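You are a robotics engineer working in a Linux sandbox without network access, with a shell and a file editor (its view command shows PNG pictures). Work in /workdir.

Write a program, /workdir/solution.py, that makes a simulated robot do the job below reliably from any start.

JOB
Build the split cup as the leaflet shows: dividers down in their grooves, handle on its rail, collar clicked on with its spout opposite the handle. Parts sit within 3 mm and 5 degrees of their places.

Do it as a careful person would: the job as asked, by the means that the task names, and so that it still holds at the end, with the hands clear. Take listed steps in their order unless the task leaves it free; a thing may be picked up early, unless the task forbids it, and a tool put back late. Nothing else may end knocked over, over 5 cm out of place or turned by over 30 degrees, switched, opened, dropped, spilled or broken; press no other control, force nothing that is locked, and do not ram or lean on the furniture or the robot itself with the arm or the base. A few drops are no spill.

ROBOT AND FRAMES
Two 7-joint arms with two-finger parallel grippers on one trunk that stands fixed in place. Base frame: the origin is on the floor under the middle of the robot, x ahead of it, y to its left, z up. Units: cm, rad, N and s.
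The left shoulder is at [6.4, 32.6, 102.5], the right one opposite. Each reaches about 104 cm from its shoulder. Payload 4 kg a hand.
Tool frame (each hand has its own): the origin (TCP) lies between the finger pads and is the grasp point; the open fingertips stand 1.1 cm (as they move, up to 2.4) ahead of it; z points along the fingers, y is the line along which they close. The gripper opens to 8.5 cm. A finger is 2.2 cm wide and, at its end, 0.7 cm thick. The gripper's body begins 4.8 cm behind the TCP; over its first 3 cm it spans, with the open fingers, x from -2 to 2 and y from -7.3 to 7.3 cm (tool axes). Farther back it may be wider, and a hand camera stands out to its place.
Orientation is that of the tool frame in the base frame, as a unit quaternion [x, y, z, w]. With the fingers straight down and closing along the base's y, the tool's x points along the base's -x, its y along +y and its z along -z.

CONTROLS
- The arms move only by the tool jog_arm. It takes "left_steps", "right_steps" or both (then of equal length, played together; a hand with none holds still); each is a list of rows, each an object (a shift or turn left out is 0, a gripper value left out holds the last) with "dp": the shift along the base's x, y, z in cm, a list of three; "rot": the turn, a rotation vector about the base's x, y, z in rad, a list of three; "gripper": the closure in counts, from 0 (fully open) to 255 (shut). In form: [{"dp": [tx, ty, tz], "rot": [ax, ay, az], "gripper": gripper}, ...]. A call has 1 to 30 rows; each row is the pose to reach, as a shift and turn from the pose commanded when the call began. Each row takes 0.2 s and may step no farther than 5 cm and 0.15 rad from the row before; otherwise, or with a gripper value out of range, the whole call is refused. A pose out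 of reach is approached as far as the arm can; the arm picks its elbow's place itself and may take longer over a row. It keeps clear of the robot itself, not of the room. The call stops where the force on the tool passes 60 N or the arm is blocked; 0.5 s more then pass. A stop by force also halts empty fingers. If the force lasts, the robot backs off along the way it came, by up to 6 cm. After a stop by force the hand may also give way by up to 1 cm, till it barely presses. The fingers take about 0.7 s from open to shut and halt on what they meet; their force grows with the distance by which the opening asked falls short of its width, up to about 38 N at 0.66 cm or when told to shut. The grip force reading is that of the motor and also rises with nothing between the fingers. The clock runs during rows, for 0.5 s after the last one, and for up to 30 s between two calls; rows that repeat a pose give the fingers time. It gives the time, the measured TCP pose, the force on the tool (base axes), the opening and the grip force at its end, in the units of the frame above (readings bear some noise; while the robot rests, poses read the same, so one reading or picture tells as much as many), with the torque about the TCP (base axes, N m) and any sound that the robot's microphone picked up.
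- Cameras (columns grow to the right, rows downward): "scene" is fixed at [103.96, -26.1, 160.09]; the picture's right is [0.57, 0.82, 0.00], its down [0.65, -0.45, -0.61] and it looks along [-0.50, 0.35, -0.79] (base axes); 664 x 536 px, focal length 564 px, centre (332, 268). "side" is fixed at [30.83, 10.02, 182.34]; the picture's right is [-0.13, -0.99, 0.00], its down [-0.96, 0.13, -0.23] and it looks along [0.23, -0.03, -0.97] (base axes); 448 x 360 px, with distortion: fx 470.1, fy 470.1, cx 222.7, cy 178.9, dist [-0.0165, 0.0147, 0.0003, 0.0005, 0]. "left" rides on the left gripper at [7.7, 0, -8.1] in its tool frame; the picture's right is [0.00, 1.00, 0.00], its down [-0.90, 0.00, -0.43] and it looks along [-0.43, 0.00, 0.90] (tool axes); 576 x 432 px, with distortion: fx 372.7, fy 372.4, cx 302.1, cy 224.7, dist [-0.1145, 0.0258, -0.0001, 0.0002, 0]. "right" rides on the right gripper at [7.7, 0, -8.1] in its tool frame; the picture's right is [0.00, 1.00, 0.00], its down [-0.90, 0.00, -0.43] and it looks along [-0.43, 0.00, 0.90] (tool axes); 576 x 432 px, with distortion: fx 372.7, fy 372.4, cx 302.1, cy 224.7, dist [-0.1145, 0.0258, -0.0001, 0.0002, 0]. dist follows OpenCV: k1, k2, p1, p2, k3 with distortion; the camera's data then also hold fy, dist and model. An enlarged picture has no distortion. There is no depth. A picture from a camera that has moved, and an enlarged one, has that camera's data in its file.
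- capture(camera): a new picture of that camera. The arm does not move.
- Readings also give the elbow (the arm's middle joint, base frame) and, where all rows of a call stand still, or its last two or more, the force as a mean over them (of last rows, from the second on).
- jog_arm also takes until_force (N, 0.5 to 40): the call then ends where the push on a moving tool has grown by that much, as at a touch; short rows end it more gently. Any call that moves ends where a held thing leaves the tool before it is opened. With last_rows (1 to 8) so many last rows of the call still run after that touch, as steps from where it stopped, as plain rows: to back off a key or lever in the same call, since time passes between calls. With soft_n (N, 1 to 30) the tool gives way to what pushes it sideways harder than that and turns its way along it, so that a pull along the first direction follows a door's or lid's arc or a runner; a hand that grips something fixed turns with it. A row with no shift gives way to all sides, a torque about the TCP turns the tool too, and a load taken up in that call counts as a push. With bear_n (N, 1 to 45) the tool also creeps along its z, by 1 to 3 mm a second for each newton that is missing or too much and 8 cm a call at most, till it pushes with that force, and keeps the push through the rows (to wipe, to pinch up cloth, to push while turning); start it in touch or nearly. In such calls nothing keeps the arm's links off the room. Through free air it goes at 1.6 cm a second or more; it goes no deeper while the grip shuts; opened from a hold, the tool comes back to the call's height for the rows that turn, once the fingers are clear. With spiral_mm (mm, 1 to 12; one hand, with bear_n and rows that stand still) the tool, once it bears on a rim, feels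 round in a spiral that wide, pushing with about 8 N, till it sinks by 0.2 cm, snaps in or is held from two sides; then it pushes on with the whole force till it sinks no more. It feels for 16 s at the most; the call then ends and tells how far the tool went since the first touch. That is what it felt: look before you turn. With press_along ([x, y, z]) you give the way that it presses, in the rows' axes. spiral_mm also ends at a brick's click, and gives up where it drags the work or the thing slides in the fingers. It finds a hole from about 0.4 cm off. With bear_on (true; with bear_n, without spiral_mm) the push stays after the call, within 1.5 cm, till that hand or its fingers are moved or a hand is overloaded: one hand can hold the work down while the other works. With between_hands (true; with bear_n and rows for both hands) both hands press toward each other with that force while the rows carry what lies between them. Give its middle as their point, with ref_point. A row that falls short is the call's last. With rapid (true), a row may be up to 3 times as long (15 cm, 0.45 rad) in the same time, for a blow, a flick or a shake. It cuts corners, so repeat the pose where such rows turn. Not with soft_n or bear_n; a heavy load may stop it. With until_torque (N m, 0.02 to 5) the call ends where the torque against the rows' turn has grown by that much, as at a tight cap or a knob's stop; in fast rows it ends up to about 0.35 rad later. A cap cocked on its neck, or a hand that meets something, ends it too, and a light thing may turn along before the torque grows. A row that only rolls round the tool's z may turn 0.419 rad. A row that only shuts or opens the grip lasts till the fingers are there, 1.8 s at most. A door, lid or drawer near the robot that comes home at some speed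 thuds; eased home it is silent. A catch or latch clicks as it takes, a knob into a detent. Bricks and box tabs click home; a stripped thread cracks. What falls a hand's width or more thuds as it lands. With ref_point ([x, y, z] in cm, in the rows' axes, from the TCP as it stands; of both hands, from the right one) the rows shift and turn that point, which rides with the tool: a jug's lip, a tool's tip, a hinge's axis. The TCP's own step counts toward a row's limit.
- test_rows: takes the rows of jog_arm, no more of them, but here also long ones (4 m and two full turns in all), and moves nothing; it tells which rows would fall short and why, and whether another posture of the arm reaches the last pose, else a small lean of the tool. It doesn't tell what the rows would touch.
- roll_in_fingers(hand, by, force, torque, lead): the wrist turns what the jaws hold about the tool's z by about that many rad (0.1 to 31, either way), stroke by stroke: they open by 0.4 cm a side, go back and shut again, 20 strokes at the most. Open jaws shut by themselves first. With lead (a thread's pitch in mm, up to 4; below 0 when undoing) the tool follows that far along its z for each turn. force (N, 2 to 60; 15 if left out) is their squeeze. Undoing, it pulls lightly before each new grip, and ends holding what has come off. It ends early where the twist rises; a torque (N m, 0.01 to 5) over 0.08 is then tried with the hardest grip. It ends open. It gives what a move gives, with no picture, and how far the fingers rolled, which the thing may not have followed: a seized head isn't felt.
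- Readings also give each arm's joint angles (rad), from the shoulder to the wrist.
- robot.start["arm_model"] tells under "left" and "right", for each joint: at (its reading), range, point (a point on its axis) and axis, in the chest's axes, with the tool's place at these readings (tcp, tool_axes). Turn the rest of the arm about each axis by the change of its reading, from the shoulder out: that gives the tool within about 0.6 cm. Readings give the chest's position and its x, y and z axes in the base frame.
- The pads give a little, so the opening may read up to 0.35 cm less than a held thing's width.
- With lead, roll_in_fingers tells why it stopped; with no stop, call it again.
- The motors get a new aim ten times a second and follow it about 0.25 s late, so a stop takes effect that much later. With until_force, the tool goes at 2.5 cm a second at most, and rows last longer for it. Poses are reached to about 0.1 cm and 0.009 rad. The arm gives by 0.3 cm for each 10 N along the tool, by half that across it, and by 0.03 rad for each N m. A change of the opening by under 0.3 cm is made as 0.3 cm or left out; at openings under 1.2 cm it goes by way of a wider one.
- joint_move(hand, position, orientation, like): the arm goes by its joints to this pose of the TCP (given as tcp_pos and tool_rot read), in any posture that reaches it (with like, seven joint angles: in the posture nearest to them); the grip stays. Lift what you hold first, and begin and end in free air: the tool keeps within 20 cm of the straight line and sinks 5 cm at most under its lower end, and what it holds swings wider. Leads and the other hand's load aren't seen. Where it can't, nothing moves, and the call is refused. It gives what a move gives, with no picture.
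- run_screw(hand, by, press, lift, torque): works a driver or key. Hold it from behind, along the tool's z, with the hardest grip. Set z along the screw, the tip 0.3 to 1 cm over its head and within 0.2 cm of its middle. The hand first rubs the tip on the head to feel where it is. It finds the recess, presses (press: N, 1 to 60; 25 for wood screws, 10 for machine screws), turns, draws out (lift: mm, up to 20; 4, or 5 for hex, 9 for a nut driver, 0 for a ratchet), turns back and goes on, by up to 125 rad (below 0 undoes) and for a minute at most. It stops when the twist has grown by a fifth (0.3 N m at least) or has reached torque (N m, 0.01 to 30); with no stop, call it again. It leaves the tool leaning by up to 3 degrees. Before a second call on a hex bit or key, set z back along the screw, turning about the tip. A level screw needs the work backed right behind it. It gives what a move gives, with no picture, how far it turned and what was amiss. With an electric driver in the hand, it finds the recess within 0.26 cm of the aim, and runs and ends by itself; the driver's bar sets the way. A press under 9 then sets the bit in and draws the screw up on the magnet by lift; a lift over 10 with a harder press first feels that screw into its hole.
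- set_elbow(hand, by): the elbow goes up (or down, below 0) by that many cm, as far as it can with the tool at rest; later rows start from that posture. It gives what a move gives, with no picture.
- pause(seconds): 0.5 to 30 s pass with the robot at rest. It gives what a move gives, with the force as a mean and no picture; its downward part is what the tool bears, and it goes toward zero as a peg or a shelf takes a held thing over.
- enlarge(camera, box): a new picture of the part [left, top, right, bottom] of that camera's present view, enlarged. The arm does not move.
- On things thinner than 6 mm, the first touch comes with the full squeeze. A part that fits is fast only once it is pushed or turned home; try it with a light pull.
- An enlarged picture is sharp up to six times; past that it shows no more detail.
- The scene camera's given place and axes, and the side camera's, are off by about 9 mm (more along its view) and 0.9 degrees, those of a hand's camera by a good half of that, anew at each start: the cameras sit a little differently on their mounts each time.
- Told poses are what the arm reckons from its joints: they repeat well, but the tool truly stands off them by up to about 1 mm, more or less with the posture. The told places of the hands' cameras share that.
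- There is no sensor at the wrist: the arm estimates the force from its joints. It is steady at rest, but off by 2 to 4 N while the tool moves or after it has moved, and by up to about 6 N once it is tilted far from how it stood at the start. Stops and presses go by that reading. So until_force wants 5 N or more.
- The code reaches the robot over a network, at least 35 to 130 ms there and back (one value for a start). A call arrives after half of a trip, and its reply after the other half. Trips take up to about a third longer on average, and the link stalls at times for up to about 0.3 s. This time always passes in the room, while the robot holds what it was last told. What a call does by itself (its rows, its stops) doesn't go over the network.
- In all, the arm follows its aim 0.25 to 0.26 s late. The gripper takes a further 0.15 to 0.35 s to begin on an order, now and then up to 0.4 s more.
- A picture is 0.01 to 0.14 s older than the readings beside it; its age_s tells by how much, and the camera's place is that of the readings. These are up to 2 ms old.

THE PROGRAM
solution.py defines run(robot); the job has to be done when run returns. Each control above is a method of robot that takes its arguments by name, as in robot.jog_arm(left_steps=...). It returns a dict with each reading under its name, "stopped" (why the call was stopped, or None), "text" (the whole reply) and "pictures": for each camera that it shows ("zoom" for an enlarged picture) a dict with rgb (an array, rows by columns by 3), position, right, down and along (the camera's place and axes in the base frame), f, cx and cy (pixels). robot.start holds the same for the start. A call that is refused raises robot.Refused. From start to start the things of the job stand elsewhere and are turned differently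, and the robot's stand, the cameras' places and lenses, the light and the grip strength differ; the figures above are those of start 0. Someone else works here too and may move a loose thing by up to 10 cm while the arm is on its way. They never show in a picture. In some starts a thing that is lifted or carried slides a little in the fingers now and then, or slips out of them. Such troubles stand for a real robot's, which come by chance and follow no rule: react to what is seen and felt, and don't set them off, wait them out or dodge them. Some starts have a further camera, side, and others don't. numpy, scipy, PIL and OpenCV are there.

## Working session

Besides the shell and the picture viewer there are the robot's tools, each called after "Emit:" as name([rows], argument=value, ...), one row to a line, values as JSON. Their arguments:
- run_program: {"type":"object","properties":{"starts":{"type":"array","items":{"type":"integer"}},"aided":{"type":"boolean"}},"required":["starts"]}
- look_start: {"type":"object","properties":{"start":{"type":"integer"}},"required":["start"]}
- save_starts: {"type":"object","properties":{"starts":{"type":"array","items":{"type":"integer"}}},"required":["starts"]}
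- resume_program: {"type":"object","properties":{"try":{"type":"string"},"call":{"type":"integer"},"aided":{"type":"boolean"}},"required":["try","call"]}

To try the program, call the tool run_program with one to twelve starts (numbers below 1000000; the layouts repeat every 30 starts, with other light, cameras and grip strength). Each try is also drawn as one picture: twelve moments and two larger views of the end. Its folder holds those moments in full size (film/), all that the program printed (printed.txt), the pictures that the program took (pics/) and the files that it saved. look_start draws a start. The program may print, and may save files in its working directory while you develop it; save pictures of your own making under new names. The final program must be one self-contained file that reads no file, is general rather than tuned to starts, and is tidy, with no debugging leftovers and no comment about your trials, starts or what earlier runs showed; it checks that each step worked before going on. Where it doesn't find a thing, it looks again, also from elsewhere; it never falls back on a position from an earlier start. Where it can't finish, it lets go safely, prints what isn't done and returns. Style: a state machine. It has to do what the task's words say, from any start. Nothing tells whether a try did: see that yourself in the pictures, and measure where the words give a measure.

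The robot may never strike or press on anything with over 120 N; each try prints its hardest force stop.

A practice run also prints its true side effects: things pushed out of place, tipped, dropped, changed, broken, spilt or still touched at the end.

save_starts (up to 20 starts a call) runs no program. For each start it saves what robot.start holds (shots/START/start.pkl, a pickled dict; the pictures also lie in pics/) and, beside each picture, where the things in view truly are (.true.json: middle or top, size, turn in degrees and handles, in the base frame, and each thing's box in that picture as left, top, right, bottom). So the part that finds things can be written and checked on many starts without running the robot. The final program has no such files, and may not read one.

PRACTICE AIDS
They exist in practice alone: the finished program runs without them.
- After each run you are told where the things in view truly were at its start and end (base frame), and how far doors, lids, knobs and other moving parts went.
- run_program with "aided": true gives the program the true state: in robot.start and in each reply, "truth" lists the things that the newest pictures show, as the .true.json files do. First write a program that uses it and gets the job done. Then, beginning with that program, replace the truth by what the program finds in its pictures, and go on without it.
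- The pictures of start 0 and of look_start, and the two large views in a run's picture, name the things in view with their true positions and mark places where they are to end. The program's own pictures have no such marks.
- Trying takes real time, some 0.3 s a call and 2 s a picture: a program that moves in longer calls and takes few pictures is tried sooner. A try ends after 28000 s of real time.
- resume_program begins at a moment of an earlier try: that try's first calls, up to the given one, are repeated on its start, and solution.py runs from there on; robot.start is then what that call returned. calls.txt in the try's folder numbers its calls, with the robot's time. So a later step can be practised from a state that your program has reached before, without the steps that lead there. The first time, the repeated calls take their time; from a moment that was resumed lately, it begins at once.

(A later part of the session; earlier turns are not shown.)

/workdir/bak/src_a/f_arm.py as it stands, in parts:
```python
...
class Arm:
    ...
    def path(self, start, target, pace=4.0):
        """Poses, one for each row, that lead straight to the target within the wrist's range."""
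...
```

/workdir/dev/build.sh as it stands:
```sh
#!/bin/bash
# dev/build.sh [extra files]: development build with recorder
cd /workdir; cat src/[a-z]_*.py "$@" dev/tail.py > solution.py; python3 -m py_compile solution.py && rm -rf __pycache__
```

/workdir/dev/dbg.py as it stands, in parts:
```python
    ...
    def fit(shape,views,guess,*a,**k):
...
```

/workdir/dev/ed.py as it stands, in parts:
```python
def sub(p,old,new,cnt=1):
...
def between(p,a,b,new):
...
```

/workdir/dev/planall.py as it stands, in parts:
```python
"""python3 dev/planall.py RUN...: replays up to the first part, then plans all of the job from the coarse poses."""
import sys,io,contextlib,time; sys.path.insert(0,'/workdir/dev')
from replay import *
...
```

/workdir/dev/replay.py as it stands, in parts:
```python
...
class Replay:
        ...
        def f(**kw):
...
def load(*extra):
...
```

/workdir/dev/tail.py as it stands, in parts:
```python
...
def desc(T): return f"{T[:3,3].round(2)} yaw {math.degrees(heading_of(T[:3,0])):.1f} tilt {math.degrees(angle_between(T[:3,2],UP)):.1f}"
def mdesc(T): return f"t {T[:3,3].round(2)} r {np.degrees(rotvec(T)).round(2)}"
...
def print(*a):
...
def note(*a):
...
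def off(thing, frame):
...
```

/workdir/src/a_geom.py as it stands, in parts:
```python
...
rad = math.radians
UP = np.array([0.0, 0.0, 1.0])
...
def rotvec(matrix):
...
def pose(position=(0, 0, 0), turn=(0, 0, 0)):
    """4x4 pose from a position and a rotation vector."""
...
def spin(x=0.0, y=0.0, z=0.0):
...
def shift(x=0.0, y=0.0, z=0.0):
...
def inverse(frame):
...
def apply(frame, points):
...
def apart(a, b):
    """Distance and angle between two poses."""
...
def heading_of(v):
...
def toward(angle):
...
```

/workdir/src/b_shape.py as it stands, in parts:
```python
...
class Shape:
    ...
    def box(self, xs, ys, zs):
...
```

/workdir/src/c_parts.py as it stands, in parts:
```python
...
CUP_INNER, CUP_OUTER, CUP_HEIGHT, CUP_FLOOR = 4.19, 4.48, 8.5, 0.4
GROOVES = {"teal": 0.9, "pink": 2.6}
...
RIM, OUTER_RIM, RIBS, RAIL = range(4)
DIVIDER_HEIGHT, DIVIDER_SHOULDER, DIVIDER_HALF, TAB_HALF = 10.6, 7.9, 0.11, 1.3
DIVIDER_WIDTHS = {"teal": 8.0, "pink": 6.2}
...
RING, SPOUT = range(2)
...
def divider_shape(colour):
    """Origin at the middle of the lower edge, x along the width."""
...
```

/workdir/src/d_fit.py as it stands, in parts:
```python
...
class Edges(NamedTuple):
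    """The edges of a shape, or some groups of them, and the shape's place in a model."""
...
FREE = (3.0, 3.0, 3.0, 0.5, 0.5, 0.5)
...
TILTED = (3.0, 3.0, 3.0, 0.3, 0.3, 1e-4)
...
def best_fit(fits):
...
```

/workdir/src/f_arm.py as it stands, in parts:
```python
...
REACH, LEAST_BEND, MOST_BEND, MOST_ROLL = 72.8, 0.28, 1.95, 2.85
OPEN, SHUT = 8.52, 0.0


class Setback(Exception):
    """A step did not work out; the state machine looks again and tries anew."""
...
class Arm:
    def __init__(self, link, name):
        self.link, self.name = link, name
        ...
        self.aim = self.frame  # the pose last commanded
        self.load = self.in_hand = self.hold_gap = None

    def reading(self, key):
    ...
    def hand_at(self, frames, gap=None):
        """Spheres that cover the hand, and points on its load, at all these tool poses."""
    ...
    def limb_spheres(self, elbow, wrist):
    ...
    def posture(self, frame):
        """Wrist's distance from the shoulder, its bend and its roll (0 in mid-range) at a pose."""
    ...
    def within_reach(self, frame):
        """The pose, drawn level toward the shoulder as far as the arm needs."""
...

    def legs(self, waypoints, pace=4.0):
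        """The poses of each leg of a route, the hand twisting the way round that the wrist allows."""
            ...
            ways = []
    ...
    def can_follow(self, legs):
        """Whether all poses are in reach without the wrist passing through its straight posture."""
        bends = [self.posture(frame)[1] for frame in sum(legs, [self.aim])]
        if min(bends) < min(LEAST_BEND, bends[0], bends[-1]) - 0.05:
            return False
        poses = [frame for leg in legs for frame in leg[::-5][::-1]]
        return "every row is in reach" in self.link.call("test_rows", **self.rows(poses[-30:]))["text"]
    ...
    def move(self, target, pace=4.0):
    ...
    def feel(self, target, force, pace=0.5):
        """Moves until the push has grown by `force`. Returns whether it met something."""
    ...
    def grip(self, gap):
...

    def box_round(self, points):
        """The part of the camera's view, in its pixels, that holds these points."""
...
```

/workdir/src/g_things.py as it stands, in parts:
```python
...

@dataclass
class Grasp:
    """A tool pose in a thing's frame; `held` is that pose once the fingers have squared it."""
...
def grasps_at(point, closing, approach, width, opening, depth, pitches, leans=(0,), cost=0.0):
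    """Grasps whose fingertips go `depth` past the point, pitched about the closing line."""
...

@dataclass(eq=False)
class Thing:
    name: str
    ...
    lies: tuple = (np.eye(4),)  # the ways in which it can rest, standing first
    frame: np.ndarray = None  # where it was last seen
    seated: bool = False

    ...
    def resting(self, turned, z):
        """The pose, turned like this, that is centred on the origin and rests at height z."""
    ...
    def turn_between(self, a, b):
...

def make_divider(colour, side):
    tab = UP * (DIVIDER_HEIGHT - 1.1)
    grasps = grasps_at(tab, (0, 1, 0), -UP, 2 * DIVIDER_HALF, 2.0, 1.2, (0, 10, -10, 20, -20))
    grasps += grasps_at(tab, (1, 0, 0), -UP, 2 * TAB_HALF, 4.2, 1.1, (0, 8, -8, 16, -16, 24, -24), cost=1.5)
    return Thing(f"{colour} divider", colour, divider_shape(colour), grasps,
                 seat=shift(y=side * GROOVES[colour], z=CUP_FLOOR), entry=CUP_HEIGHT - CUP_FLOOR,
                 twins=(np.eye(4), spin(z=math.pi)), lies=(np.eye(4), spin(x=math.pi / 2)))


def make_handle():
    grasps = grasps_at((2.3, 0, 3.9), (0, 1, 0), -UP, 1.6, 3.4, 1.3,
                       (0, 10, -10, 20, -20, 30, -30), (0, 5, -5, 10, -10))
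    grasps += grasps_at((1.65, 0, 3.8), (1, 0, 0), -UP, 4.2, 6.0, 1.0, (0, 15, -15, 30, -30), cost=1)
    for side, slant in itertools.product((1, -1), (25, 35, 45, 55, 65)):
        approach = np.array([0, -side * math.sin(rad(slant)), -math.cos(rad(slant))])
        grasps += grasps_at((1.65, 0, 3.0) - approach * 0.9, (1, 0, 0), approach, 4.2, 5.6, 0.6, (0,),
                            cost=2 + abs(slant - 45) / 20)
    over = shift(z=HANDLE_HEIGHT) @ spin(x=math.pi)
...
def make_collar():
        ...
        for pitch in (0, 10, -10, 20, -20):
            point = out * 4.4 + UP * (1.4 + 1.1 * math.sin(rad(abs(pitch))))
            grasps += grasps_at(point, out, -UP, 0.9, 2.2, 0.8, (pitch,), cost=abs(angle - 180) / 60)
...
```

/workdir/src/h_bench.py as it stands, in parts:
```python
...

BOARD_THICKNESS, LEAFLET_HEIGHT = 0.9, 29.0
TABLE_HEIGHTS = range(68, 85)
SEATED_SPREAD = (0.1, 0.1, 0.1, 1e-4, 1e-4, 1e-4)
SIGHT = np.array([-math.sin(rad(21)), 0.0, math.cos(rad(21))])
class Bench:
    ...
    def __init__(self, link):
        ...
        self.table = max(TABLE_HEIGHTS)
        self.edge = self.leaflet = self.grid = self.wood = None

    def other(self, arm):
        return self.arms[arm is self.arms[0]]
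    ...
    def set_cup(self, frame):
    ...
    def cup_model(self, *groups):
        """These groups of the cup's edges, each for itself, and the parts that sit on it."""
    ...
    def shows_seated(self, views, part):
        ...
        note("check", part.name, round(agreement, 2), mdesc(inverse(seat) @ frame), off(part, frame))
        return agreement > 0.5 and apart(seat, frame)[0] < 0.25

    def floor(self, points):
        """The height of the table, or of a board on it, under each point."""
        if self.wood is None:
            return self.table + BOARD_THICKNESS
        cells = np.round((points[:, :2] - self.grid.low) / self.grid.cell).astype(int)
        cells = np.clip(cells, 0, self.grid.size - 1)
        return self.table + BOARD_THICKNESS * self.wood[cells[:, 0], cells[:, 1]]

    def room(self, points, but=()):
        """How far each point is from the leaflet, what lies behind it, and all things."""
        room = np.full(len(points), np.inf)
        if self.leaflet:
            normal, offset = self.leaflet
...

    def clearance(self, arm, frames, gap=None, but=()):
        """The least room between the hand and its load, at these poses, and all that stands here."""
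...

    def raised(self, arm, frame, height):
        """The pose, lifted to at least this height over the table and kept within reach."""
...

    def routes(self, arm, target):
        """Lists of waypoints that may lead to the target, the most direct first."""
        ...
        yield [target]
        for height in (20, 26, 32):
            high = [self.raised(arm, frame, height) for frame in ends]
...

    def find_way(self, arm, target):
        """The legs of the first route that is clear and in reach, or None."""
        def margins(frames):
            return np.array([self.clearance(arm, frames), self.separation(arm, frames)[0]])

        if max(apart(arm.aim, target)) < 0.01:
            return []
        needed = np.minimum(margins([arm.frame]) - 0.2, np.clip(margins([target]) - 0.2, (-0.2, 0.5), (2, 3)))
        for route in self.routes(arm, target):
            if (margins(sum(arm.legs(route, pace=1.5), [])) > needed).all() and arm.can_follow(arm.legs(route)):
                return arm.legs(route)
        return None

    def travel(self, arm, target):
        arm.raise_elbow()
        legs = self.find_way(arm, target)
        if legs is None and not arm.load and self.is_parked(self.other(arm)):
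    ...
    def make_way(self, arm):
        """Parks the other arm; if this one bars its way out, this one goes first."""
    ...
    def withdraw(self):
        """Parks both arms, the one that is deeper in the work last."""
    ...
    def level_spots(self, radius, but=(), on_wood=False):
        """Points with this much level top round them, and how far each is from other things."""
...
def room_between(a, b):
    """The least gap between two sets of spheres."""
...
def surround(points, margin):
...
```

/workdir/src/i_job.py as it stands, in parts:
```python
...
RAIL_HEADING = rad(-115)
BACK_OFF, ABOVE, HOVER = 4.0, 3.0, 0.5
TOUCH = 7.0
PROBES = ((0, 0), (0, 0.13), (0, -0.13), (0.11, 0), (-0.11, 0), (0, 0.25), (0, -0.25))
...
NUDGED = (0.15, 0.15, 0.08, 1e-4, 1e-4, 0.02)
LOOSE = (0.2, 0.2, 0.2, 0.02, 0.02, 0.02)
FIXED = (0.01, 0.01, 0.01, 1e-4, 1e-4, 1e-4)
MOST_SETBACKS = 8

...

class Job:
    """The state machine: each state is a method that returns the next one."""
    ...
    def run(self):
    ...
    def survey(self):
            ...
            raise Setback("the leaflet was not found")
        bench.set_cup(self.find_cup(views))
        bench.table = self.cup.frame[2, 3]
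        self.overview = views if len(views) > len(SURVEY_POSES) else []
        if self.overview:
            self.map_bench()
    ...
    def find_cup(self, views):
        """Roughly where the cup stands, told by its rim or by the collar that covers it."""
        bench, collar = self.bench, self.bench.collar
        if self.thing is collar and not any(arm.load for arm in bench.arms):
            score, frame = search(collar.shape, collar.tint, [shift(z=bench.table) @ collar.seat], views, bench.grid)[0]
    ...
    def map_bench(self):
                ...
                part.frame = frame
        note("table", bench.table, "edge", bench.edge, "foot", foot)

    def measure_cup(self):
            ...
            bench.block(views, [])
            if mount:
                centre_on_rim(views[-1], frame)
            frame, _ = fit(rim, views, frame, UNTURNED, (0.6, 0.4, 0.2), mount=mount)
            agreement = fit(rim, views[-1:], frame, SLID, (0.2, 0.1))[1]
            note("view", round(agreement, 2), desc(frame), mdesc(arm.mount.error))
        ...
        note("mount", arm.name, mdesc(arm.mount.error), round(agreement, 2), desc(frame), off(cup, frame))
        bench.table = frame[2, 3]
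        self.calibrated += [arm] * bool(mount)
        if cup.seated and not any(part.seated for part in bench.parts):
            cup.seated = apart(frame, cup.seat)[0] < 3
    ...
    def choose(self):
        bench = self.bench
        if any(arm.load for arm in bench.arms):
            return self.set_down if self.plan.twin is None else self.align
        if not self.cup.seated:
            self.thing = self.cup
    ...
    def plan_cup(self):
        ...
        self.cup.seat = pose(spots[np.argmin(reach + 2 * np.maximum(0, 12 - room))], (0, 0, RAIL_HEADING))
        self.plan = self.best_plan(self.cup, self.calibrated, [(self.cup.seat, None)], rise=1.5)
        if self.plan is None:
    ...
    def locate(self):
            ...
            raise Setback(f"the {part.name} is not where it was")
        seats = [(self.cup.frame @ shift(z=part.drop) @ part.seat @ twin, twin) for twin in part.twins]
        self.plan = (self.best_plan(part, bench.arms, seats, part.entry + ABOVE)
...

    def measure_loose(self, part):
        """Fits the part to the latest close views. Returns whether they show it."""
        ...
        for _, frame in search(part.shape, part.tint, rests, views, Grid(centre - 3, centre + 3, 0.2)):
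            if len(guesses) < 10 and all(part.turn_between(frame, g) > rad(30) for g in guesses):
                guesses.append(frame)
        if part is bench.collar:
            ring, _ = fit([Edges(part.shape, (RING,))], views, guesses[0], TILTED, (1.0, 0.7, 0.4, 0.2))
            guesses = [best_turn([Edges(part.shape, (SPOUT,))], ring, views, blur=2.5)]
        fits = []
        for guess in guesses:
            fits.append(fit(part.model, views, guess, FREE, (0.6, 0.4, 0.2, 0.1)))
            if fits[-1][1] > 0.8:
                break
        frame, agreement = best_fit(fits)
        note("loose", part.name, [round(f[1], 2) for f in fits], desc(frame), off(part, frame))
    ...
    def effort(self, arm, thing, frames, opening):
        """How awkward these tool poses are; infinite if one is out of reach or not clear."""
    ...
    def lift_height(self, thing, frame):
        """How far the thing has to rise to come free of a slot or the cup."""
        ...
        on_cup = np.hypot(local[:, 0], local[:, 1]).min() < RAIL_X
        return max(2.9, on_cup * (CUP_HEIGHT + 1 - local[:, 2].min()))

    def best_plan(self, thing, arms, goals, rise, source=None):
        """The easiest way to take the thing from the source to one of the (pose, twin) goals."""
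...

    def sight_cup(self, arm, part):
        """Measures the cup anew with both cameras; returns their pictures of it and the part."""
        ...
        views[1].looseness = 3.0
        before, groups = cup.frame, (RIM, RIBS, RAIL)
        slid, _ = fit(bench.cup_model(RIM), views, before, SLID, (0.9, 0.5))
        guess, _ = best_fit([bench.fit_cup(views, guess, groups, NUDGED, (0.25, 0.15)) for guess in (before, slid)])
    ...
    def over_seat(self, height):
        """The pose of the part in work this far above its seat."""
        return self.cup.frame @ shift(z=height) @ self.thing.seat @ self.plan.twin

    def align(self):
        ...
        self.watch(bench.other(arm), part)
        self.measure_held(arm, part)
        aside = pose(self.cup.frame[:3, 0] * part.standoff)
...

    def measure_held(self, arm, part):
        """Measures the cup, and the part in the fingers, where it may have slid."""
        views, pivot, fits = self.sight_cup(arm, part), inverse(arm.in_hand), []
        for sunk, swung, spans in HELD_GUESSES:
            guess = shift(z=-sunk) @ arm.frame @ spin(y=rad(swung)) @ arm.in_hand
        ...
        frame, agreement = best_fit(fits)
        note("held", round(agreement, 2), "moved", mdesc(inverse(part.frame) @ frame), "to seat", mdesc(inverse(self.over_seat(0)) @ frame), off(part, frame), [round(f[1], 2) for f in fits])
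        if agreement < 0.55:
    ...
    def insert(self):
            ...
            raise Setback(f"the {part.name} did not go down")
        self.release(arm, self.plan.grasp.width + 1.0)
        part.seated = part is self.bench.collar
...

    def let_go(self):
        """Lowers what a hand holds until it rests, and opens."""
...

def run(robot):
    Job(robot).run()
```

View /tmp/m.png

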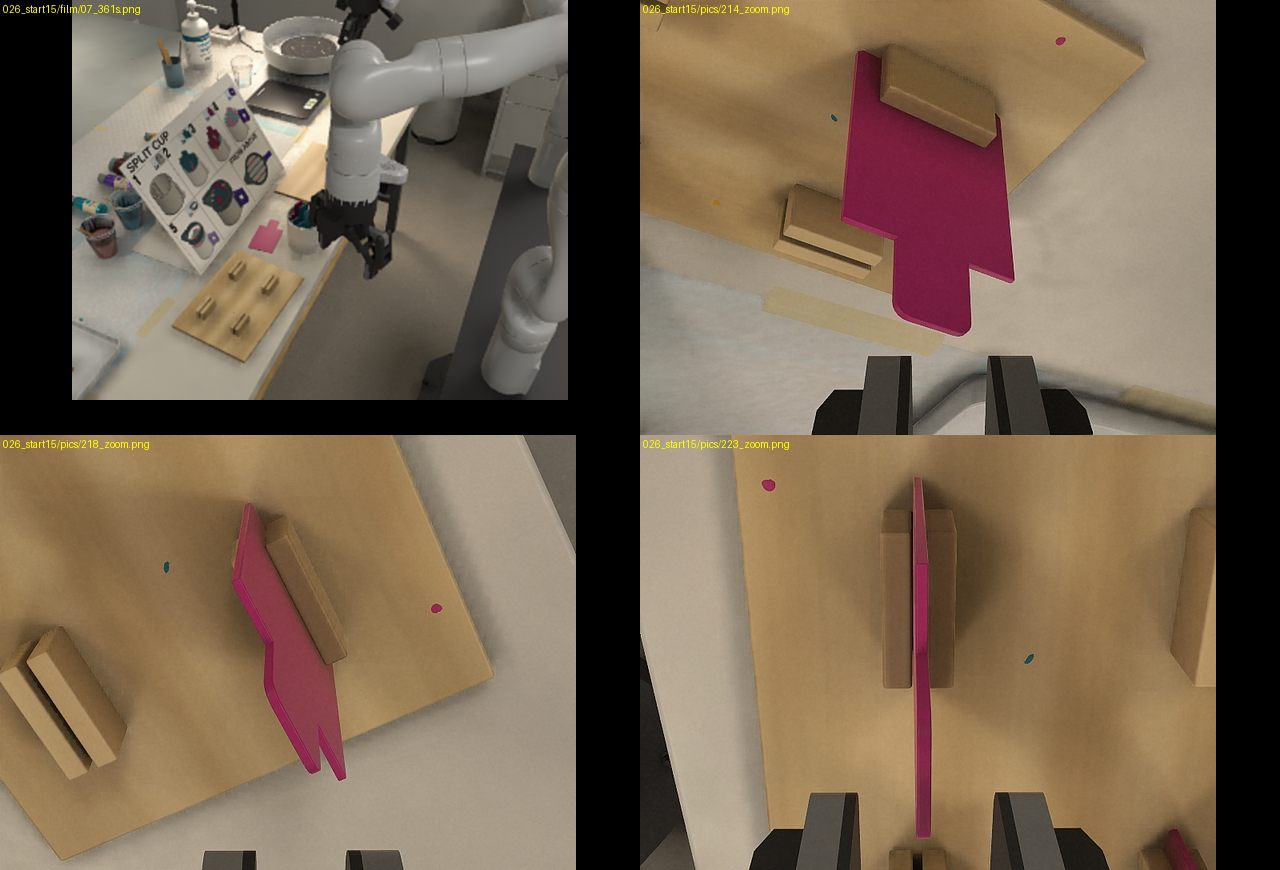

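```bash
cd /workdir && cat > /tmp/e1.py <<'EOF'
import sys; sys.path.insert(0,'/workdir/dev')
from ed import sub, between
# ---- things
sub('g_things.py','@dataclass\nclass Grasp','@dataclass(eq=False)\nclass Grasp')
sub('g_things.py','''    frame: np.ndarray = None  # where it was last seen
''','''    pinches: list = ()  # grasps that lift it when it lies flat, to hand it to the other hand
    frame: np.ndarray = None  # where it was last seen
''')
between('g_things.py','def make_divider','def make_handle','''def make_divider(colour, side):
    tab, width = UP * (DIVIDER_HEIGHT - 1.1), DIVIDER_WIDTHS[colour]
    grasps = grasps_at(tab, (0, 1, 0), -UP, 2 * DIVIDER_HALF, 2.0, 1.2, (0, 10, -10, 20, -20))
    grasps += grasps_at(tab, (1, 0, 0), -UP, 2 * TAB_HALF, 4.2, 1.1, (0, 8, -8, 16, -16, 24, -24), cost=1.5)
    pinches = []
    for face, z, pitch in itertools.product((1, -1), (1.8, 3.5, 5.2), (0, 10, -10, 20, -20, 30, -30)):
        point = (0, face * (DIVIDER_HALF + FINGER_HALF * math.sin(rad(abs(pitch)))), z)
        pinches += grasps_at(point, (1, 0, 0), (0, -face, 0), width, min(width + 0.9, OPEN), 0.0,
                             (pitch,), cost=abs(z - 3.5) / 3 + abs(pitch) / 5)
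    lies = [spin(x=rad(tilt)) for tilt in (0, 90, 25, 50, 72, 108)]
    lies += [spin(x=rad(90)) @ spin(z=rad(roll)) for roll in (20, -20)]
    return Thing(f"{colour} divider", colour, divider_shape(colour), grasps,
                 seat=shift(y=side * GROOVES[colour], z=CUP_FLOOR), entry=CUP_HEIGHT - CUP_FLOOR,
                 twins=(np.eye(4), spin(z=math.pi)), lies=tuple(lies), pinches=pinches)


''')
sub('g_things.py','(0, 10, -10, 20, -20, 30, -30), (0, 5, -5, 10, -10))','(0, 10, -10, 20, -20, 30, -30, 45, -45), (0, 5, -5, 10, -10))')
sub('g_things.py','lies=(np.eye(4), spin(x=math.pi / 2)))\n\n\ndef make_collar','lies=(np.eye(4), spin(x=math.pi / 2), spin(y=-math.pi / 2)))\n\n\ndef make_collar')
sub('g_things.py','1.4 + 1.1 * math.sin','1.4 + FINGER_HALF * math.sin')
sub('f_arm.py','OPEN, SHUT = 8.52, 0.0\n','OPEN, SHUT, FINGER_HALF = 8.52, 0.0, 1.1\nBACK_OFF = 4.0\n')
sub('f_arm.py','''        self.load = self.in_hand = self.hold_gap = None
''','''        self.load = self.grasp = self.in_hand = self.hold_gap = None
''')
sub('f_arm.py','''    def box_round(self''','''    def back_off(self):
        self.move(self.within_reach(self.aim @ shift(z=-BACK_OFF)), pace=1.5)

    def release(self):
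        self.load = None
        self.grip(self.gap + 1.0)
        self.back_off()

    def box_round(self''')
# ---- bench
sub('h_bench.py','BOARD_THICKNESS, LEAFLET_HEIGHT = 0.9, 29.0\n','BOARD_THICKNESS, LEAFLET_HEIGHT = 0.9, 29.0\nSLOT_TOP, SLOT_HALF = 3.3, (2.7, 1.4)\n')
sub('h_bench.py','''self.grid = self.wood = None
''','''self.grid = self.wood = None
        self.slots = []  # the poses of the blocks in which the dividers stand at first
''')
sub('h_bench.py','''        return agreement > 0.5 and apart(seat, frame)[0] < 0.25
''','''        aside, above = np.split((inverse(seat) @ frame)[:3, 3], [2])
        return agreement > 0.5 and np.linalg.norm(aside) < 0.25 and abs(above[0]) < 0.3
''')
between('h_bench.py','    def floor(self','    def room(self','''    def floor(self, points):
        """The height of the table, or of a board or slot block on it, under each point."""
        if self.wood is None:
            return self.table + BOARD_THICKNESS
        cells = np.round((points[:, :2] - self.grid.low) / self.grid.cell).astype(int)
        cells = np.clip(cells, 0, self.grid.size - 1)
        heights = BOARD_THICKNESS * self.wood[cells[:, 0], cells[:, 1]]
        for slot in self.slots:
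            heights[(np.abs(apply(inverse(slot), points)[:, :2]) < SLOT_HALF).all(1)] = SLOT_TOP
        return self.table + heights

''')
between('h_bench.py','    def clearance(self','    def raised(self','''    def clearances(self, arm, frames, gap=None, but=()):
        """The least room that the hand and its load have at these poses: to things, and under them."""
        spheres = arm.hand_at(frames, gap)
        points, radii = spheres[:, :3], spheres[:, 3]
        return ((self.room(points, (arm.load, *but)) - radii).min(),
                (points[:, 2] - self.floor(points) - radii).min())

    def clearance(self, arm, frames, gap=None, but=()):
        return min(self.clearances(arm, frames, gap, but))

    def separation(self, arm, frames, gap=None):
        """The least room between the arms at these poses: at either hand, and from limb to limb."""
        other = self.other(arm)
        hand = arm.hand_at(frames, gap)
        limbs = np.concatenate([arm.limb_spheres(*arm.limbs(frame)) for frame in frames])
        their_hand = other.hand_at([other.frame])
        their_limbs = other.limb_spheres(other.reading("elbow"), other.limbs(other.frame)[1])
        return (min(room_between(hand, their_hand), room_between(hand, their_limbs),
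                    room_between(limbs, their_hand)), room_between(limbs, their_limbs))

''')
between('h_bench.py','    def routes(self','        for height in (20, 26, 32)','''    def low_routes(self, arm, target):
        """Routes that keep a load low, and away from the table's edge, until it is near the target."""
        def risk(route):
            points = np.array([frame[:3, 3] for frame in [start, *route]])
            x, _, z = ((points[1:] + points[:-1]) / 2).T
            weights = 1 + np.maximum(0, z - start[2, 3]) / 3 + np.maximum(0, self.edge + 12 - x) / 4
            return np.linalg.norm(np.diff(points, axis=0), axis=1) @ weights

        start, routes = arm.aim, [[target]]
        back = start[:3, 3] - target[:3, 3]
        for lane, turn, distance, over in itertools.product(
                (0, 4.2, -4.2), (0, 25, -25, 50, -50), (8, 11, 14), (0, 3)):
            beside = toward(heading_of(back) + rad(turn)) * min(distance, np.linalg.norm(back[:2]))
            high = pose(beside + UP * over) @ target
            low = shift(z=min(0, back[2] - over)) @ high
            out = [shift(x=lane) @ start, pose(low[:3, 3], rotvec(start))]
            routes += [[*out, *turned, high, shift(z=over) @ target, target] for turned in ([low], [])]
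        return sorted(routes, key=risk)

    def routes(self, arm, target):
        """Lists of waypoints that may lead to the target, the best first."""
        ends = (arm.aim, target)
        yield from self.low_routes(arm, target) if arm.load else [[target]]
''')
between('h_bench.py','    def find_way(self','    def travel(self','''    def find_way(self, arm, target):
        """The legs of the first route that is clear and in reach, or None."""
        def margins(frames):
            return np.array([*self.clearances(arm, frames), self.separation(arm, frames)[0]])

        needed = np.minimum(margins([arm.frame]) - 0.2,
                            np.clip(margins([target]) - 0.2, (-0.2, -0.2, 0.5), (2, 2, 3)))
        for route in self.routes(arm, target):
            route = [b for a, b in itertools.pairwise([arm.aim, *route]) if max(apart(a, b)) > 0.01]
            legs = arm.legs(route, pace=2.0 if arm.load else 4.0)
            if all((margins(leg) > needed).all() for leg in arm.legs(route, pace=1.5)) and arm.can_follow(legs):
                if arm.load: note("route", [(f[:3, 3] - (self.edge, 0, self.table)).round(1).tolist() for f in [arm.aim] + route])
                return legs
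        return None

''')
sub('f_arm.py','''    def legs(self, waypoints, pace=4.0):''','''    def legs(self, waypoints, pace):''')
sub('f_arm.py','''        bends = [self.posture(frame)[1] for frame in sum(legs, [self.aim])]
        if min(bends) < min(LEAST_BEND, bends[0], bends[-1]) - 0.05:
            return False
''','''        if not legs:
            return True
        stretches, bends, _ = zip(*map(self.posture, sum(legs, [self.aim])))
        if min(bends) < min(LEAST_BEND, bends[0], bends[-1]) - 0.05 or max(stretches) > REACH + 1.5:
            return False
''')
# ---- job
sub('i_job.py','BACK_OFF, ABOVE, HOVER = 4.0, 3.0, 0.5\n','LIFT, ABOVE, HOVER, PINCH_DEPTH = 3.8, 3.0, 0.5, 1.2\n')
sub('i_job.py','MOST_SETBACKS = 8','MOST_SETBACKS = 12')
between('i_job.py','@dataclass\nclass Plan','class Job','''class Goal(NamedTuple):
    """A pose to take a thing to, and how awkward it is to go on from there."""

    frame: np.ndarray
    twin: np.ndarray = None  # how the thing is turned in its seat; None if this is not its seat
    cost: float = 0.0


class Plan(NamedTuple):
    """Which arm takes a thing by which grasp, and where to."""

    arm: Arm
    grasp: Grasp
    goal: Goal
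    cost: float


def cheapest(plans):
    return min((plan for plan in plans if plan and plan.cost < math.inf),
               key=lambda plan: plan.cost, default=None)


''')
sub('i_job.py','''        note("table", bench.table''','''        if self.thing not in bench.parts:
            bench.slots = [pose(part.frame[:3, 3], UP * heading_of(part.frame[:3, 0]))
                           for part in bench.dividers if part.frame is not None]
        note("table", bench.table''')
sub('i_job.py','''        bench.table = frame[2, 3]
        self.calibrated += [arm] * bool(mount)
''','''        if mount:
            bench.table = frame[2, 3]
            self.calibrated.append(arm)
''')
sub('i_job.py','''        bench.set_cup(self.find_cup(views))
        bench.table = self.cup.frame[2, 3]
''','''        bench.set_cup(self.find_cup(views))
        if not self.calibrated:
            bench.table = self.cup.frame[2, 3]
''')
sub('i_job.py','''            return self.set_down if self.plan.twin is None else self.align
        if not self.cup.seated''','''            return self.carry
        if not self.cup.seated''')
sub('i_job.py','[(self.cup.seat, None)], rise=1.5)','[Goal(self.cup.seat)], rise=1.5)')
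between('i_job.py','        seats = [(self.cup.frame @ shift(z=part.drop)','    def measure_loose','''        restage = self.plan_hand_over if part.pinches else self.plan_standing
        self.plan = self.plan_seating(part, bench.arms) or restage(part)
        if self.plan is None:
            raise Setback(f"the {part.name} cannot be taken as it lies")
        return self.pick

''')
sub('i_job.py','part.turn_between(frame, g) > rad(30)','part.turn_between(frame, g) > rad(20)')
sub('i_job.py','''            ring, _ = fit([Edges(part.shape, (RING,))], views, guesses[0], TILTED, (1.0, 0.7, 0.4, 0.2))
''','''            tilts = [np.eye(4)] + [pose(UP * 0.4, rad(10) * toward(rad(way))) for way in range(0, 360, 60)]
            ring, _ = best_fit([fit([Edges(part.shape, (RING,))], views, guesses[0] @ tilt, TILTED,
                                    (1.0, 0.7, 0.4, 0.2)) for tilt in tilts])
''')
sub('i_job.py','''            fits.append(fit(part.model, views, guess, FREE, (0.6, 0.4, 0.2, 0.1)))
            if fits[-1][1] > 0.8:
                break
''','''            fits += [fit(part.model, views, guess, FREE, wide + (0.6, 0.4, 0.2, 0.1)) for wide in ((), (1.0,))]
            if best_fit(fits)[1] > 0.8:
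                break
''')
sub('i_job.py','return max(2.9, on_cup','return max(LIFT, on_cup')
between('i_job.py','    def best_plan(self','    def sight_cup(self','''    def best_plan(self, thing, arms, goals, rise, source=None, grasps=None):
        """The easiest way to take the thing from the source to one of the goals, or None."""
        bench, best = self.bench, None
        source = thing.frame if source is None else source
        lift = shift(z=self.lift_height(thing, source))
        for arm, grasp in itertools.product(arms, grasps or thing.grasps):
            take = source @ grasp.frame
            ends = [(goal, [shift(z=z) @ goal.frame @ grasp.held for z in (0, rise)]) for goal in goals]
            ends = [(goal, poses) for goal, poses in ends
                    if poses[0][2, 2] < -0.3 and max(map(arm.strain, poses)) <= 1]
            if take[2, 2] > -0.3 or not ends:
                continue
            approach = [take, take @ shift(z=-BACK_OFF)]
            if bench.other(arm).load and bench.separation(arm, approach, grasp.opening)[0] < 0.3:
                continue
            cost = grasp.cost + self.effort(arm, thing, [*approach, lift @ take], grasp.opening)
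            if cost < (best.cost if best else math.inf):
                best = cheapest([best] + [
                    Plan(arm, grasp, goal, cost + goal.cost + self.effort(arm, thing, poses, grasp.width))
                    for goal, poses in ends])
        return best

    def plan_seating(self, part, arms, source=None):
        seats = [Goal(self.cup.frame @ shift(z=part.drop) @ part.seat @ twin, twin) for twin in part.twins]
        return self.best_plan(part, arms, seats, part.entry + ABOVE, source)

    def stages(self, part, arms, frames):
        """As goals, those of the poses from which one of these arms can take the part to its seat."""
        plans = [self.plan_seating(part, arms, frame) for frame in frames]
        return [Goal(frame, cost=plan.cost) for frame, plan in zip(frames, plans) if plan]

    def free_spots(self, part):
        """A few level spots near the part, in reach and with room round them, the best first."""
        bench = self.bench
        spots, room = bench.level_spots(np.ptp(part.box[:, 0]) / 2 + 2, but=(part,), on_wood=True)
        reach = np.max([np.linalg.norm(spots - arm.shoulder, axis=1) for arm in bench.arms], 0)
        worth = reach + 0.5 * np.linalg.norm(spots - part.centre, axis=1) + 3 * np.maximum(0, 11 - room)
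        return spots[np.argsort(worth)][:60:12]

    def plan_standing(self, part):
        """A plan to stand the part on a free spot from which it can be taken to its seat."""
        arms, lying = self.bench.arms, part.frame
        for x, y, z in self.free_spots(part):
            goals = self.stages(part, arms, [shift(x, y) @ part.resting(spin(z=rad(turn)), z)
                                             for turn in range(0, 360, 30)])
            plans = [self.best_plan(part, arms, goals, ABOVE, lying @ twin) for twin in part.twins]
            for twin, plan in zip(part.twins, plans):
                if plan and plan is cheapest(plans):
                    part.frame = lying @ twin
                    return plan
        return None

    def plan_hand_over(self, part):
        """A plan to lift the lying part by its edges and hold its tab out to the other hand."""
        for height, spot in itertools.product((3, 8, 13), self.free_spots(part)):
            plans = []
            for taker in self.bench.arms:
                frames = [pose(spot + UP * height, UP * rad(turn) * taker.side) @ spin(y=rad(45)) @ spin(z=rad(face))
                          for turn in (65, 90, 115) for face in (90, -90)]
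                plans.append(self.best_plan(part, [self.bench.other(taker)], self.stages(part, [taker], frames),
                                            ABOVE, grasps=part.pinches))
            if cheapest(plans):
                return cheapest(plans)
        return None

    # ---- moving a thing

    def pick(self):
        """Takes the thing, from where it rests or out of the other hand."""
        bench, thing, arm, grasp = self.bench, self.thing, self.plan.arm, self.plan.grasp
        note("plan", arm.name, round(self.plan.cost, 2), "grasp", mdesc(grasp.frame), "goal", desc(self.plan.goal.frame))
        other, pinch = bench.other(arm), grasp in thing.pinches
        if not other.load:
            bench.make_way(arm)
        arm.grip(grasp.opening)
        bench.travel(arm, thing.frame @ grasp.frame @ shift(z=-BACK_OFF))
        self.confirm(arm, thing)
        take = thing.frame @ grasp.frame
        arm.move(take @ shift(z=-BACK_OFF))
        if arm.feel(take, TOUCH) and not pinch:
            arm.back_off()
            raise Setback(f"the fingers met something on their way to the {thing.name}")
        if pinch:
            met = arm.feel(take @ shift(z=PINCH_DEPTH), TOUCH - 1, pace=0.15)
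            note("pinch", met, mdesc(inverse(take) @ arm.frame), arm.gap, arm.reading("wrist_force"))
        arm.grip(SHUT)
        note("gripped", arm.gap, arm.reading("gripper_force"), arm.reading("wrist_force"), mdesc(inverse(take) @ arm.frame))
        if not max(0.5 * grasp.width, grasp.width - 1) < arm.gap < grasp.width + 0.6:
            arm.grip(grasp.opening)
            arm.back_off()
            raise Setback(f"the fingers did not close on the {thing.name}")
        arm.load, arm.grasp, arm.hold_gap = thing, grasp, arm.gap
        arm.in_hand = inverse(arm.frame) @ thing.frame if pinch else inverse(grasp.held)
        self.taken_from = thing.frame
        if other.load:
            other.release()
        else:
            arm.move(shift(z=self.lift_height(thing, thing.frame)) @ arm.aim, pace=0.7)
        note("lifted", arm.gap, arm.reading("wrist_force"))
        return self.carry

    def confirm(self, arm, thing):
        """Measures the thing once more, with the camera of the hand that is about to take it."""
        bench, is_cup = self.bench, thing is self.cup
        view = bench.view(arm, surround(apply(thing.frame, thing.outline), 1.0))
        model = bench.cup_model(RIM, RIBS) if is_cup else thing.model
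        for earlier in self.views:
            earlier.looseness = 3.0
        frame, _ = fit(model, self.views + [view], thing.frame, NUDGED if is_cup else LOOSE, (0.4, 0.2, 0.1))
        agreement = fit(model, [view], frame, FIXED, (0.15,))[1]
        note("before grasp", round(agreement, 2), mdesc(inverse(thing.frame) @ frame), off(thing, frame))
        if agreement < 0.4:
            raise Setback(f"the {thing.name} has been moved")
        thing.frame = frame

    def carry(self):
        if self.plan.goal.twin is not None:
            return self.align
        return self.hand_over if self.plan.grasp in self.thing.pinches else self.set_down

    def set_down(self):
        self.put(self.plan.arm, self.plan.goal.frame)
        if self.thing is self.cup:
            self.cup.seated = True
        return self.choose

    def put(self, arm, frame):
        """Sets what the hand holds down at this pose."""
        bench, thing, target = self.bench, arm.load, frame @ inverse(arm.in_hand)
        bench.make_way(arm)
        bench.travel(arm, shift(z=1.5 if thing is self.cup else ABOVE) @ target)
        met = arm.feel(shift(z=-0.4) @ target, TOUCH - 1, pace=0.25)
        note("set down", met, mdesc(inverse(frame) @ thing.frame), arm.gap)
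        arm.release()
        thing.frame = frame

    def hand_over(self):
        """Holds the part out to the other hand and plans how that one takes it to its seat."""
        bench, part, giver = self.bench, self.thing, self.plan.arm
        bench.travel(giver, self.plan.goal.frame @ inverse(giver.in_hand))
        self.views = [bench.view(giver, surround(apply(part.frame, part.outline), 1.5))]
        self.measure_held(giver, self.views)
        self.plan = self.plan_seating(part, [bench.other(giver)])
        if self.plan is None:
            raise Setback(f"the {part.name} cannot be handed over")
        return self.pick

''')
sub('i_job.py','''        before, groups = cup.frame, (RIM, RIBS, RAIL)
''','''        before, groups = shift(z=bench.table - cup.frame[2, 3]) @ cup.frame, (RIM, RIBS, RAIL)
''')
sub('i_job.py','self.thing.seat @ self.plan.twin','self.thing.seat @ self.plan.goal.twin')
sub('i_job.py','self.measure_held(arm, part)','self.measure_held(arm, self.sight_cup(arm, part))',0)
sub('i_job.py','''    def measure_held(self, arm, part):
        """Measures the cup, and the part in the fingers, where it may have slid."""
        views, pivot, fits = self.sight_cup(arm, part), inverse(arm.in_hand), []
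''','''    def measure_held(self, arm, views):
        """Measures the part in the fingers, where it may have slid."""
        part, pivot, fits = arm.load, inverse(arm.in_hand), []
''')
sub('i_job.py','"to seat", mdesc(inverse(self.over_seat(0)) @ frame), off','"to seat", self.plan.goal.twin is not None and mdesc(inverse(self.over_seat(0)) @ frame), off')
sub('i_job.py','self.release(arm, self.plan.grasp.width + 1.0)','arm.release()')
between('i_job.py','    def let_go(self','def run(robot)','''    def holders(self):
        return [arm for arm in self.bench.arms if arm.load]

    def let_go(self):
        """Lowers what a hand holds until it rests, and opens."""
        for arm in self.holders():
            arm.feel(shift(z=self.bench.table - arm.aim[2, 3]) @ arm.aim, TOUCH, pace=0.25)
            arm.release()

    def recover(self):
        """Takes the hands out of the work, to look at everything again."""
        for arm in self.holders():
            if arm.load is self.cup or arm.grasp in arm.load.pinches:
                self.bench.make_way(arm)
                self.let_go()
        self.bench.withdraw()
        return self.survey

    def finish(self):
        self.bench.withdraw()
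        print("the split cup is built")

    def put_back(self):
        for arm in self.holders():
            self.put(arm, self.taken_from)

    def give_up(self):
        """Puts down what is in hand, takes the arms away and tells what is left to do."""
        for step in (self.bench.withdraw, self.put_back, self.let_go, self.bench.withdraw):
            with contextlib.suppress(Setback):
                step()
        undone = [f"{part.name} not in place" for part in self.bench.parts if not part.seated]
        undone += ["collar not clicked on"] * (not self.link.snapped)
        print("not done:", ", ".join(undone) or "the arms are not parked")


''')
sub('i_job.py','''        if any(arm.load for arm in bench.arms):
            return self.carry''','''        if self.holders():
            return self.carry''')
sub('i_job.py','if self.thing is collar and not any(arm.load for arm in bench.arms):','if self.thing is collar and not self.holders():')
EOF
python3 /tmp/e1.py && dev/build.sh && grep -n "self.release\|plan.twin\|plan.goal\b" src/*.py | cut -c1-150; cat dev/planall.py; cat dev/replay.py | head -50; cat dev/dbg.py | head -40
```

```text
src/i_job.py:358:        note("plan", arm.name, round(self.plan.cost, 2), "grasp", mdesc(grasp.frame), "goal", desc(self.plan.goal.frame))
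src/i_job.py:404:        if self.plan.goal.twin is not None:
src/i_job.py:409:        self.put(self.plan.arm, self.plan.goal.frame)
src/i_job.py:427:        bench.travel(giver, self.plan.goal.frame @ inverse(giver.in_hand))
src/i_job.py:454:        return self.cup.frame @ shift(z=height) @ self.thing.seat @ self.plan.goal.twin
src/i_job.py:485:        note("held", round(agreement, 2), "moved", mdesc(inverse(part.frame) @ frame), "to seat", self.plan.goal.twin is not None and
"""python3 dev/planall.py RUN...: replays up to the first part, then plans all of the job from the coarse poses."""
import sys,io,contextlib,time; sys.path.insert(0,'/workdir/dev')
from replay import *
class Stop(BaseException): pass
for run in sys.argv[1:]:
    G=load(); J=G['Job']; keep={}
    def locate(s): keep['job']=s; raise Stop
    J.locate=locate
    try:
        with contextlib.redirect_stdout(io.StringIO()): G['run'](Replay(run,None))
    except (Stop,End) as e: pass
    if 'job' not in keep: print(run,'diverged'); continue
    job=keep['job']; b=job.bench; shift=G['shift']; print('==',run,'cup',G['desc'](job.cup.frame))
    for p in b.parts:
        if p.frame is None: print(p.name,'missing'); continue
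        if p in b.dividers: p.frame[2,3]=b.table+0.85
        else: p.frame[2,3]+=0.3
        p.frame=max((p.frame@t for t in p.twins),key=lambda f:f[2,2])
    for p in b.parts:
        seats=[(job.cup.frame@shift(z=p.drop)@p.seat@t,t) for t in p.twins]; t0=time.time()
        pl=job.best_plan(p,b.arms,seats,p.entry+G['ABOVE'])
        print('  ',p.name,G['desc'](p.frame),'->',pl and (pl.arm.name,round(pl.cost,2),pl.grasp.width,round(pl.grasp.cost,2)),round(time.time()-t0,1),'s')
        p.seated=True; b.set_cup(job.cup.frame)
    t0=time.time(); G['_ECHO']=True
    try: job.plan_press()
    except G['Setback'] as e: print(e)
    print('   ',round(time.time()-t0,1),'s')
"""Replays a recorded try against the present sources (as long as the calls stay the same)."""
import pickle,glob,sys,numpy as np
from PIL import Image
class Refused(Exception): pass
class End(BaseException): pass
class Replay:
    replay=True; Refused=Refused
    def __init__(s,run,stop=None):
        run=sorted(glob.glob(f'/workdir/runs/{run}*'),key=len)[0]
        s.start,s.log=pickle.load(open(run+'/rec.pkl','rb')); s.i=0; s.stop=stop
        n=sum(len(r['pictures']) for _,_,r in s.log if isinstance(r,dict))
        s.files=sorted(glob.glob(run+'/pics/*.png'),key=lambda f:int(f.split('/')[-1].split('_')[0]))[-n:] if n else []; k=0
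        for _,_,r in s.log:
            if isinstance(r,dict):
                for p in r['pictures'].values(): p['file']=s.files[k]; k+=1
    def picture(s,n):
        p=list(s.log[n-1][2]['pictures'].values())[0]; return {**p,'rgb':np.array(Image.open(p['file']).convert('RGB'))}
    def readings(s,n):
        return next((r for _,_,r in s.log[:n][::-1] if isinstance(r,dict) and 't' in r),s.start)
    def __getattr__(s,name):
        def f(**kw):
            if s.i>=len(s.log) or s.i==s.stop: raise End('end')
            n,k,r=s.log[s.i]; s.i+=1
            if n!=name: raise End(f'diverged at call {s.i}: {name} for {n}')
            if isinstance(r,str): raise Refused(r)
            return {**r,'pictures':{c:s.picture(s.i) for c in r['pictures']}}
        return f
def load(*extra):
    G={}
    for f in sorted(glob.glob('/workdir/src/[a-z]_*.py'))+list(extra)+['/workdir/dev/tail.py']: exec(compile(open(f).read(),f,'exec'),G)
    return G
if __name__=='__main__':
    G=load(*sys.argv[3:])
    try: G['run'](Replay(sys.argv[1],int(sys.argv[2]) if len(sys.argv)>2 else None))
    except End as e: print(e)
"""python3 dev/dbg.py RUN CALL: replays up to CALL, and hooks fit() to keep its arguments."""
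import sys; sys.path.insert(0,'/workdir/dev')
from replay import *
from show import show
import cv2,io,contextlib,copy
def hook(run,stop=None,quiet=True):
    G=load(); fits=[]; f0=G['fit']
    def fit(shape,views,guess,*a,**k):
        pre=[(v.told.copy(),v.mount.error.copy()) for v in views]
        r=f0(shape,views,guess,*a,**k)
        fits.append(dict(n=G['_REC'].n,shape=shape,views=list(views),guess=guess,a=a,k=k,frame=r[0],ag=r[1],pre=pre,post=[v.camera.copy() for v in views])); return r
    G['fit']=fit; R=Replay(run,stop); J=G['Job']; i0=J.__init__
    def init(s,robot): i0(s,robot); G['job']=s
    J.__init__=init
    buf=io.StringIO()
    try:
        with contextlib.redirect_stdout(buf) if quiet else contextlib.nullcontext(): G['run'](R)
    except End as e: print(e)
    G['fit']=f0; G['out']=buf.getvalue()
    return G,fits
def overlay(G,view,shape,frames,cam=None,groups=None):
    im=view.rgb.astype(np.uint8).copy(); told=view.told
    if cam is not None: view.told=cam@np.linalg.inv(view.mount.error)
    for frame,col in zip(frames,((0,255,0),(255,0,0),(0,0,255))):
      for e in shape:
        p,n,i=G['visible_edges'](e,frame,view)
        for q in view.project(G['apply'](frame,p)): cv2.circle(im,(int(round(q[0]*16)),int(round(q[1]*16))),20,col,-1,cv2.LINE_AA,4)
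    view.told=told
    return im
def draw(G,fits,cols=3,scale=1.0):
    ims=[];lab=[]
    for f in fits:
        for v,c in zip(f['views'],f['post']): ims.append(overlay(G,v,f['shape'],[f['frame']],c)); lab.append(f"{f['n']} {f['ag']:.2f}")
    show(ims,cols=cols,scale=scale,labels=lab)
if __name__=='__main__':
    ns=[int(x) for x in sys.argv[2].split(',')]
    G,fits=hook(sys.argv[1],max(ns))
    draw(G,[[f for f in fits if f['n']==n][-1] for n in ns],cols=int(sys.argv[3]) if len(sys.argv)>3 else 3,scale=float(sys.argv[4]) if len(sys.argv)>4 else 1.0)
```

```bash
cd /workdir && ls dev; grep -n "STATE\|seated\|check" runs/026_start15/notes.txt | sed -n 20,50p | cut -c1-150; cat > dev/resume15.py <<'EOF'


# dev only: begin from a resumed try in which three dividers are seated
import pickle as _pk
_job_init = Job.__init__
def _init(self, robot):
    s0 = _pk.load(open('/workdir/runs/026_start15/rec.pkl', 'rb'))[0] if False else None
    pics = {n: robot.capture(camera=n)['pictures'][n] for n in ('left', 'right')}
    robot.start = {**robot.start, 'pictures': pics,
                   'arm_model': {n: {'point': [None, [6.41, 32.6 * k, 0.02]]} for n, k in (('left', 1), ('right', -1))}}
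    _job_init(self, robot)
    for d in self.bench.dividers[:3]: d.seated = True
    self.cup.seated = True; self.cup.seat = pose((56, 10, 76))
    self.thing = self.bench.dividers[3]
Job.__init__ = _init
EOF
python3 - <<'EOF'
import pickle
s,log=pickle.load(open('/workdir/runs/026_start15/rec.pkl','rb'))
print(s['arm_model']['left']['point'][1], s['chest position'], [k for k in log[238][2]])
EOF
```

```text
ba.py
base.py
build.sh
calls.py
collar_views.pkl
dbg.py
ed.py
fake.py
geo2.py
geo3.py
geo_cup.py
geo_parts.py
inhand.py
joints.py
lay.py
lib.py
mont.py
moves.py
planall.py
relerr.py
replay.py
sb.py
show.py
surv.py
tail.py
x_geo.py
x_survey.py
73:[152] STATE align teal divider t 205.4
78:[167] STATE insert teal divider t 223.8
83:[176] STATE check teal divider t 242.5
85:[178] check teal divider 0.83 t [-0.05 -0.04 -0.01] r [ 0. -0.  0.] <off [-0.   -0.03  0.  ] -0.1 true tilt 0>
86:[181] STATE choose teal divider t 247.8
87:[181] STATE locate pink divider t 247.8
89:[188] STATE pick pink divider t 257.3
94:[197] STATE align pink divider t 272.9
99:[211] STATE insert pink divider t 289.5
102:[216] STATE check pink divider t 300.6
104:[218] check pink divider 0.69 t [-0.04 -0.05  0.  ] r [-0. -0. -0.] <off [-0.01 -0.01 -0.01] -0.0 true tilt 0>
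105:[221] STATE choose pink divider t 306.1
106:[221] STATE locate pink divider t 306.1
108:[228] STATE pick pink divider t 315.6
113:[236] STATE align pink divider t 325.9
117:[239] STATE recover pink divider t 330.8
118:[243] STATE survey pink divider t 336.3
124:[267] STATE measure_cup pink divider t 362.3
129:[279] check pink divider 0.0 t [ 0.  0. -0.] r [-0.  0. -0.] <off [-4.72  2.06 -0.01] -0.1 true tilt 0>
134:[279] STATE choose pink divider t 374.2
135:[279] STATE locate pink divider t 374.2
139:[288] STATE recover pink divider t 400.8
140:[292] STATE survey pink divider t 406.7
146:[318] STATE measure_cup pink divider t 431.7
151:[331] check pink divider 0.0 t [-0.  0.  0.] r [-0. -0.  0.] <off [-4.71  2.06  0.01] -0.1 true tilt 0>
156:[331] STATE choose pink divider t 444.5
157:[331] STATE locate pink divider t 444.5
161:[340] STATE recover pink divider t 469.4
162:[344] STATE survey pink divider t 476.1
168:[368] STATE measure_cup pink divider t 501.7
173:[380] check pink divider 0.01 t [0.04 0.04 0.  ] r [-0.  0. -0.] <off [-4.69  2.02 -0.01] -0.1 true tilt 0>
[5.6, 33.36, 0.0] [-0.0, -0.0, 102.47] ['stopped', 'text', 't', 'left_tcp_pos', 'left_tool_rot', 'left_wrist_force', 'left_wrist_torque', 'left_finger_gap', 'left_gripper_force', 'left_joint angles', 'left_elbow', 'right_tcp_pos', 'right_tool_rot', 'right_wrist_force', 'right_wrist_torque', 'right_finger_gap', 'right_gripper_force', 'right_joint angles', 'right_elbow', "left joints allow a turn about the tool's z of", 'chest position', 'chest axes', 'heard', 'stopped in row 11 (left hand)', 'truth', 'pictures']
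```

```bash
cd /workdir && sed -i "/s0 = _pk/d;/import pickle as _pk/d;s/\[6.41, 32.6 \* k, 0.02\]/[5.6, 33.36 * k, 0.0]/" dev/resume15.py && python3 - <<'EOF'
import pickle
s,log=pickle.load(open('/workdir/runs/026_start15/rec.pkl','rb'))
print(s['arm_model']['right']['point'][1])
EOF
dev/build.sh dev/resume15.py
```

```text
[6.19, -33.5, 0.0]
```

Emit:
resume_program(try="026_start15", call=243, aided=true)

```text
start 15: the program ran to its end; ended at 1503 s after 758 calls; force stops 0; side effects: none; picture: runs/027_start15/film.png
truly, at the start (base frame, cm): white split cup middle [63.7, 15.8, 80.2], turned 9.0 degrees; narrow pink divider middle [57.8, 46.5, 82.2], turned -94.0 degrees; wide teal divider middle [56.9, 34.9, 82.2], turned -94.0 degrees; wide teal divider middle [66.2, 45.9, 82.2], turned -94.0 degrees; narrow pink divider middle [65.4, 34.3, 82.2], turned -94.0 degrees; purple cup handle middle [53.8, 4.1, 79.4], turned -53.0 degrees; grey spout collar middle [59.3, -13.9, 78.2], turned -54.0 degrees; cup parts board middle [61.9, -6.2, 76.4], turned -91.0 degrees; divider stand middle [61.3, 40.5, 77.6], turned -94.0 degrees
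truly, at the end (base frame, cm): white split cup middle [56.3, 17.3, 80.2], turned -113.0 degrees; narrow pink divider middle [58.9, 16.9, 81.7], turned -113.0 degrees; wide teal divider middle [57.3, 17.4, 81.7], turned 67.0 degrees; wide teal divider middle [55.6, 18.2, 81.7], turned 67.0 degrees; narrow pink divider middle [54.1, 18.9, 81.7], turned 67.0 degrees; purple cup handle middle [71.4, 30.9, 78.1], turned 170.0 degrees; grey spout collar middle [59.3, -13.9, 78.2], turned -54.0 degrees; divider stand middle [61.3, 40.5, 77.6], turned -94.0 degrees
setback in align: the handle is not seen in the fingers
setback in recover: the handle has slipped out of the fingers
setback in locate: the handle is not where it was
setback in locate: the handle is not where it was
setback in locate: the handle is not where it was
setback in locate: the handle is not where it was
setback in locate: the handle is not where it was
setback in locate: the handle is not where it was
setback in locate: the handle is not where it was
setback in locate: the handle is not where it was
setback in locate: the handle is not where it was
setback in locate: the handle is not where it was
not done: handle not in place, collar not in place, collar not clicked on
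cpu 184
```

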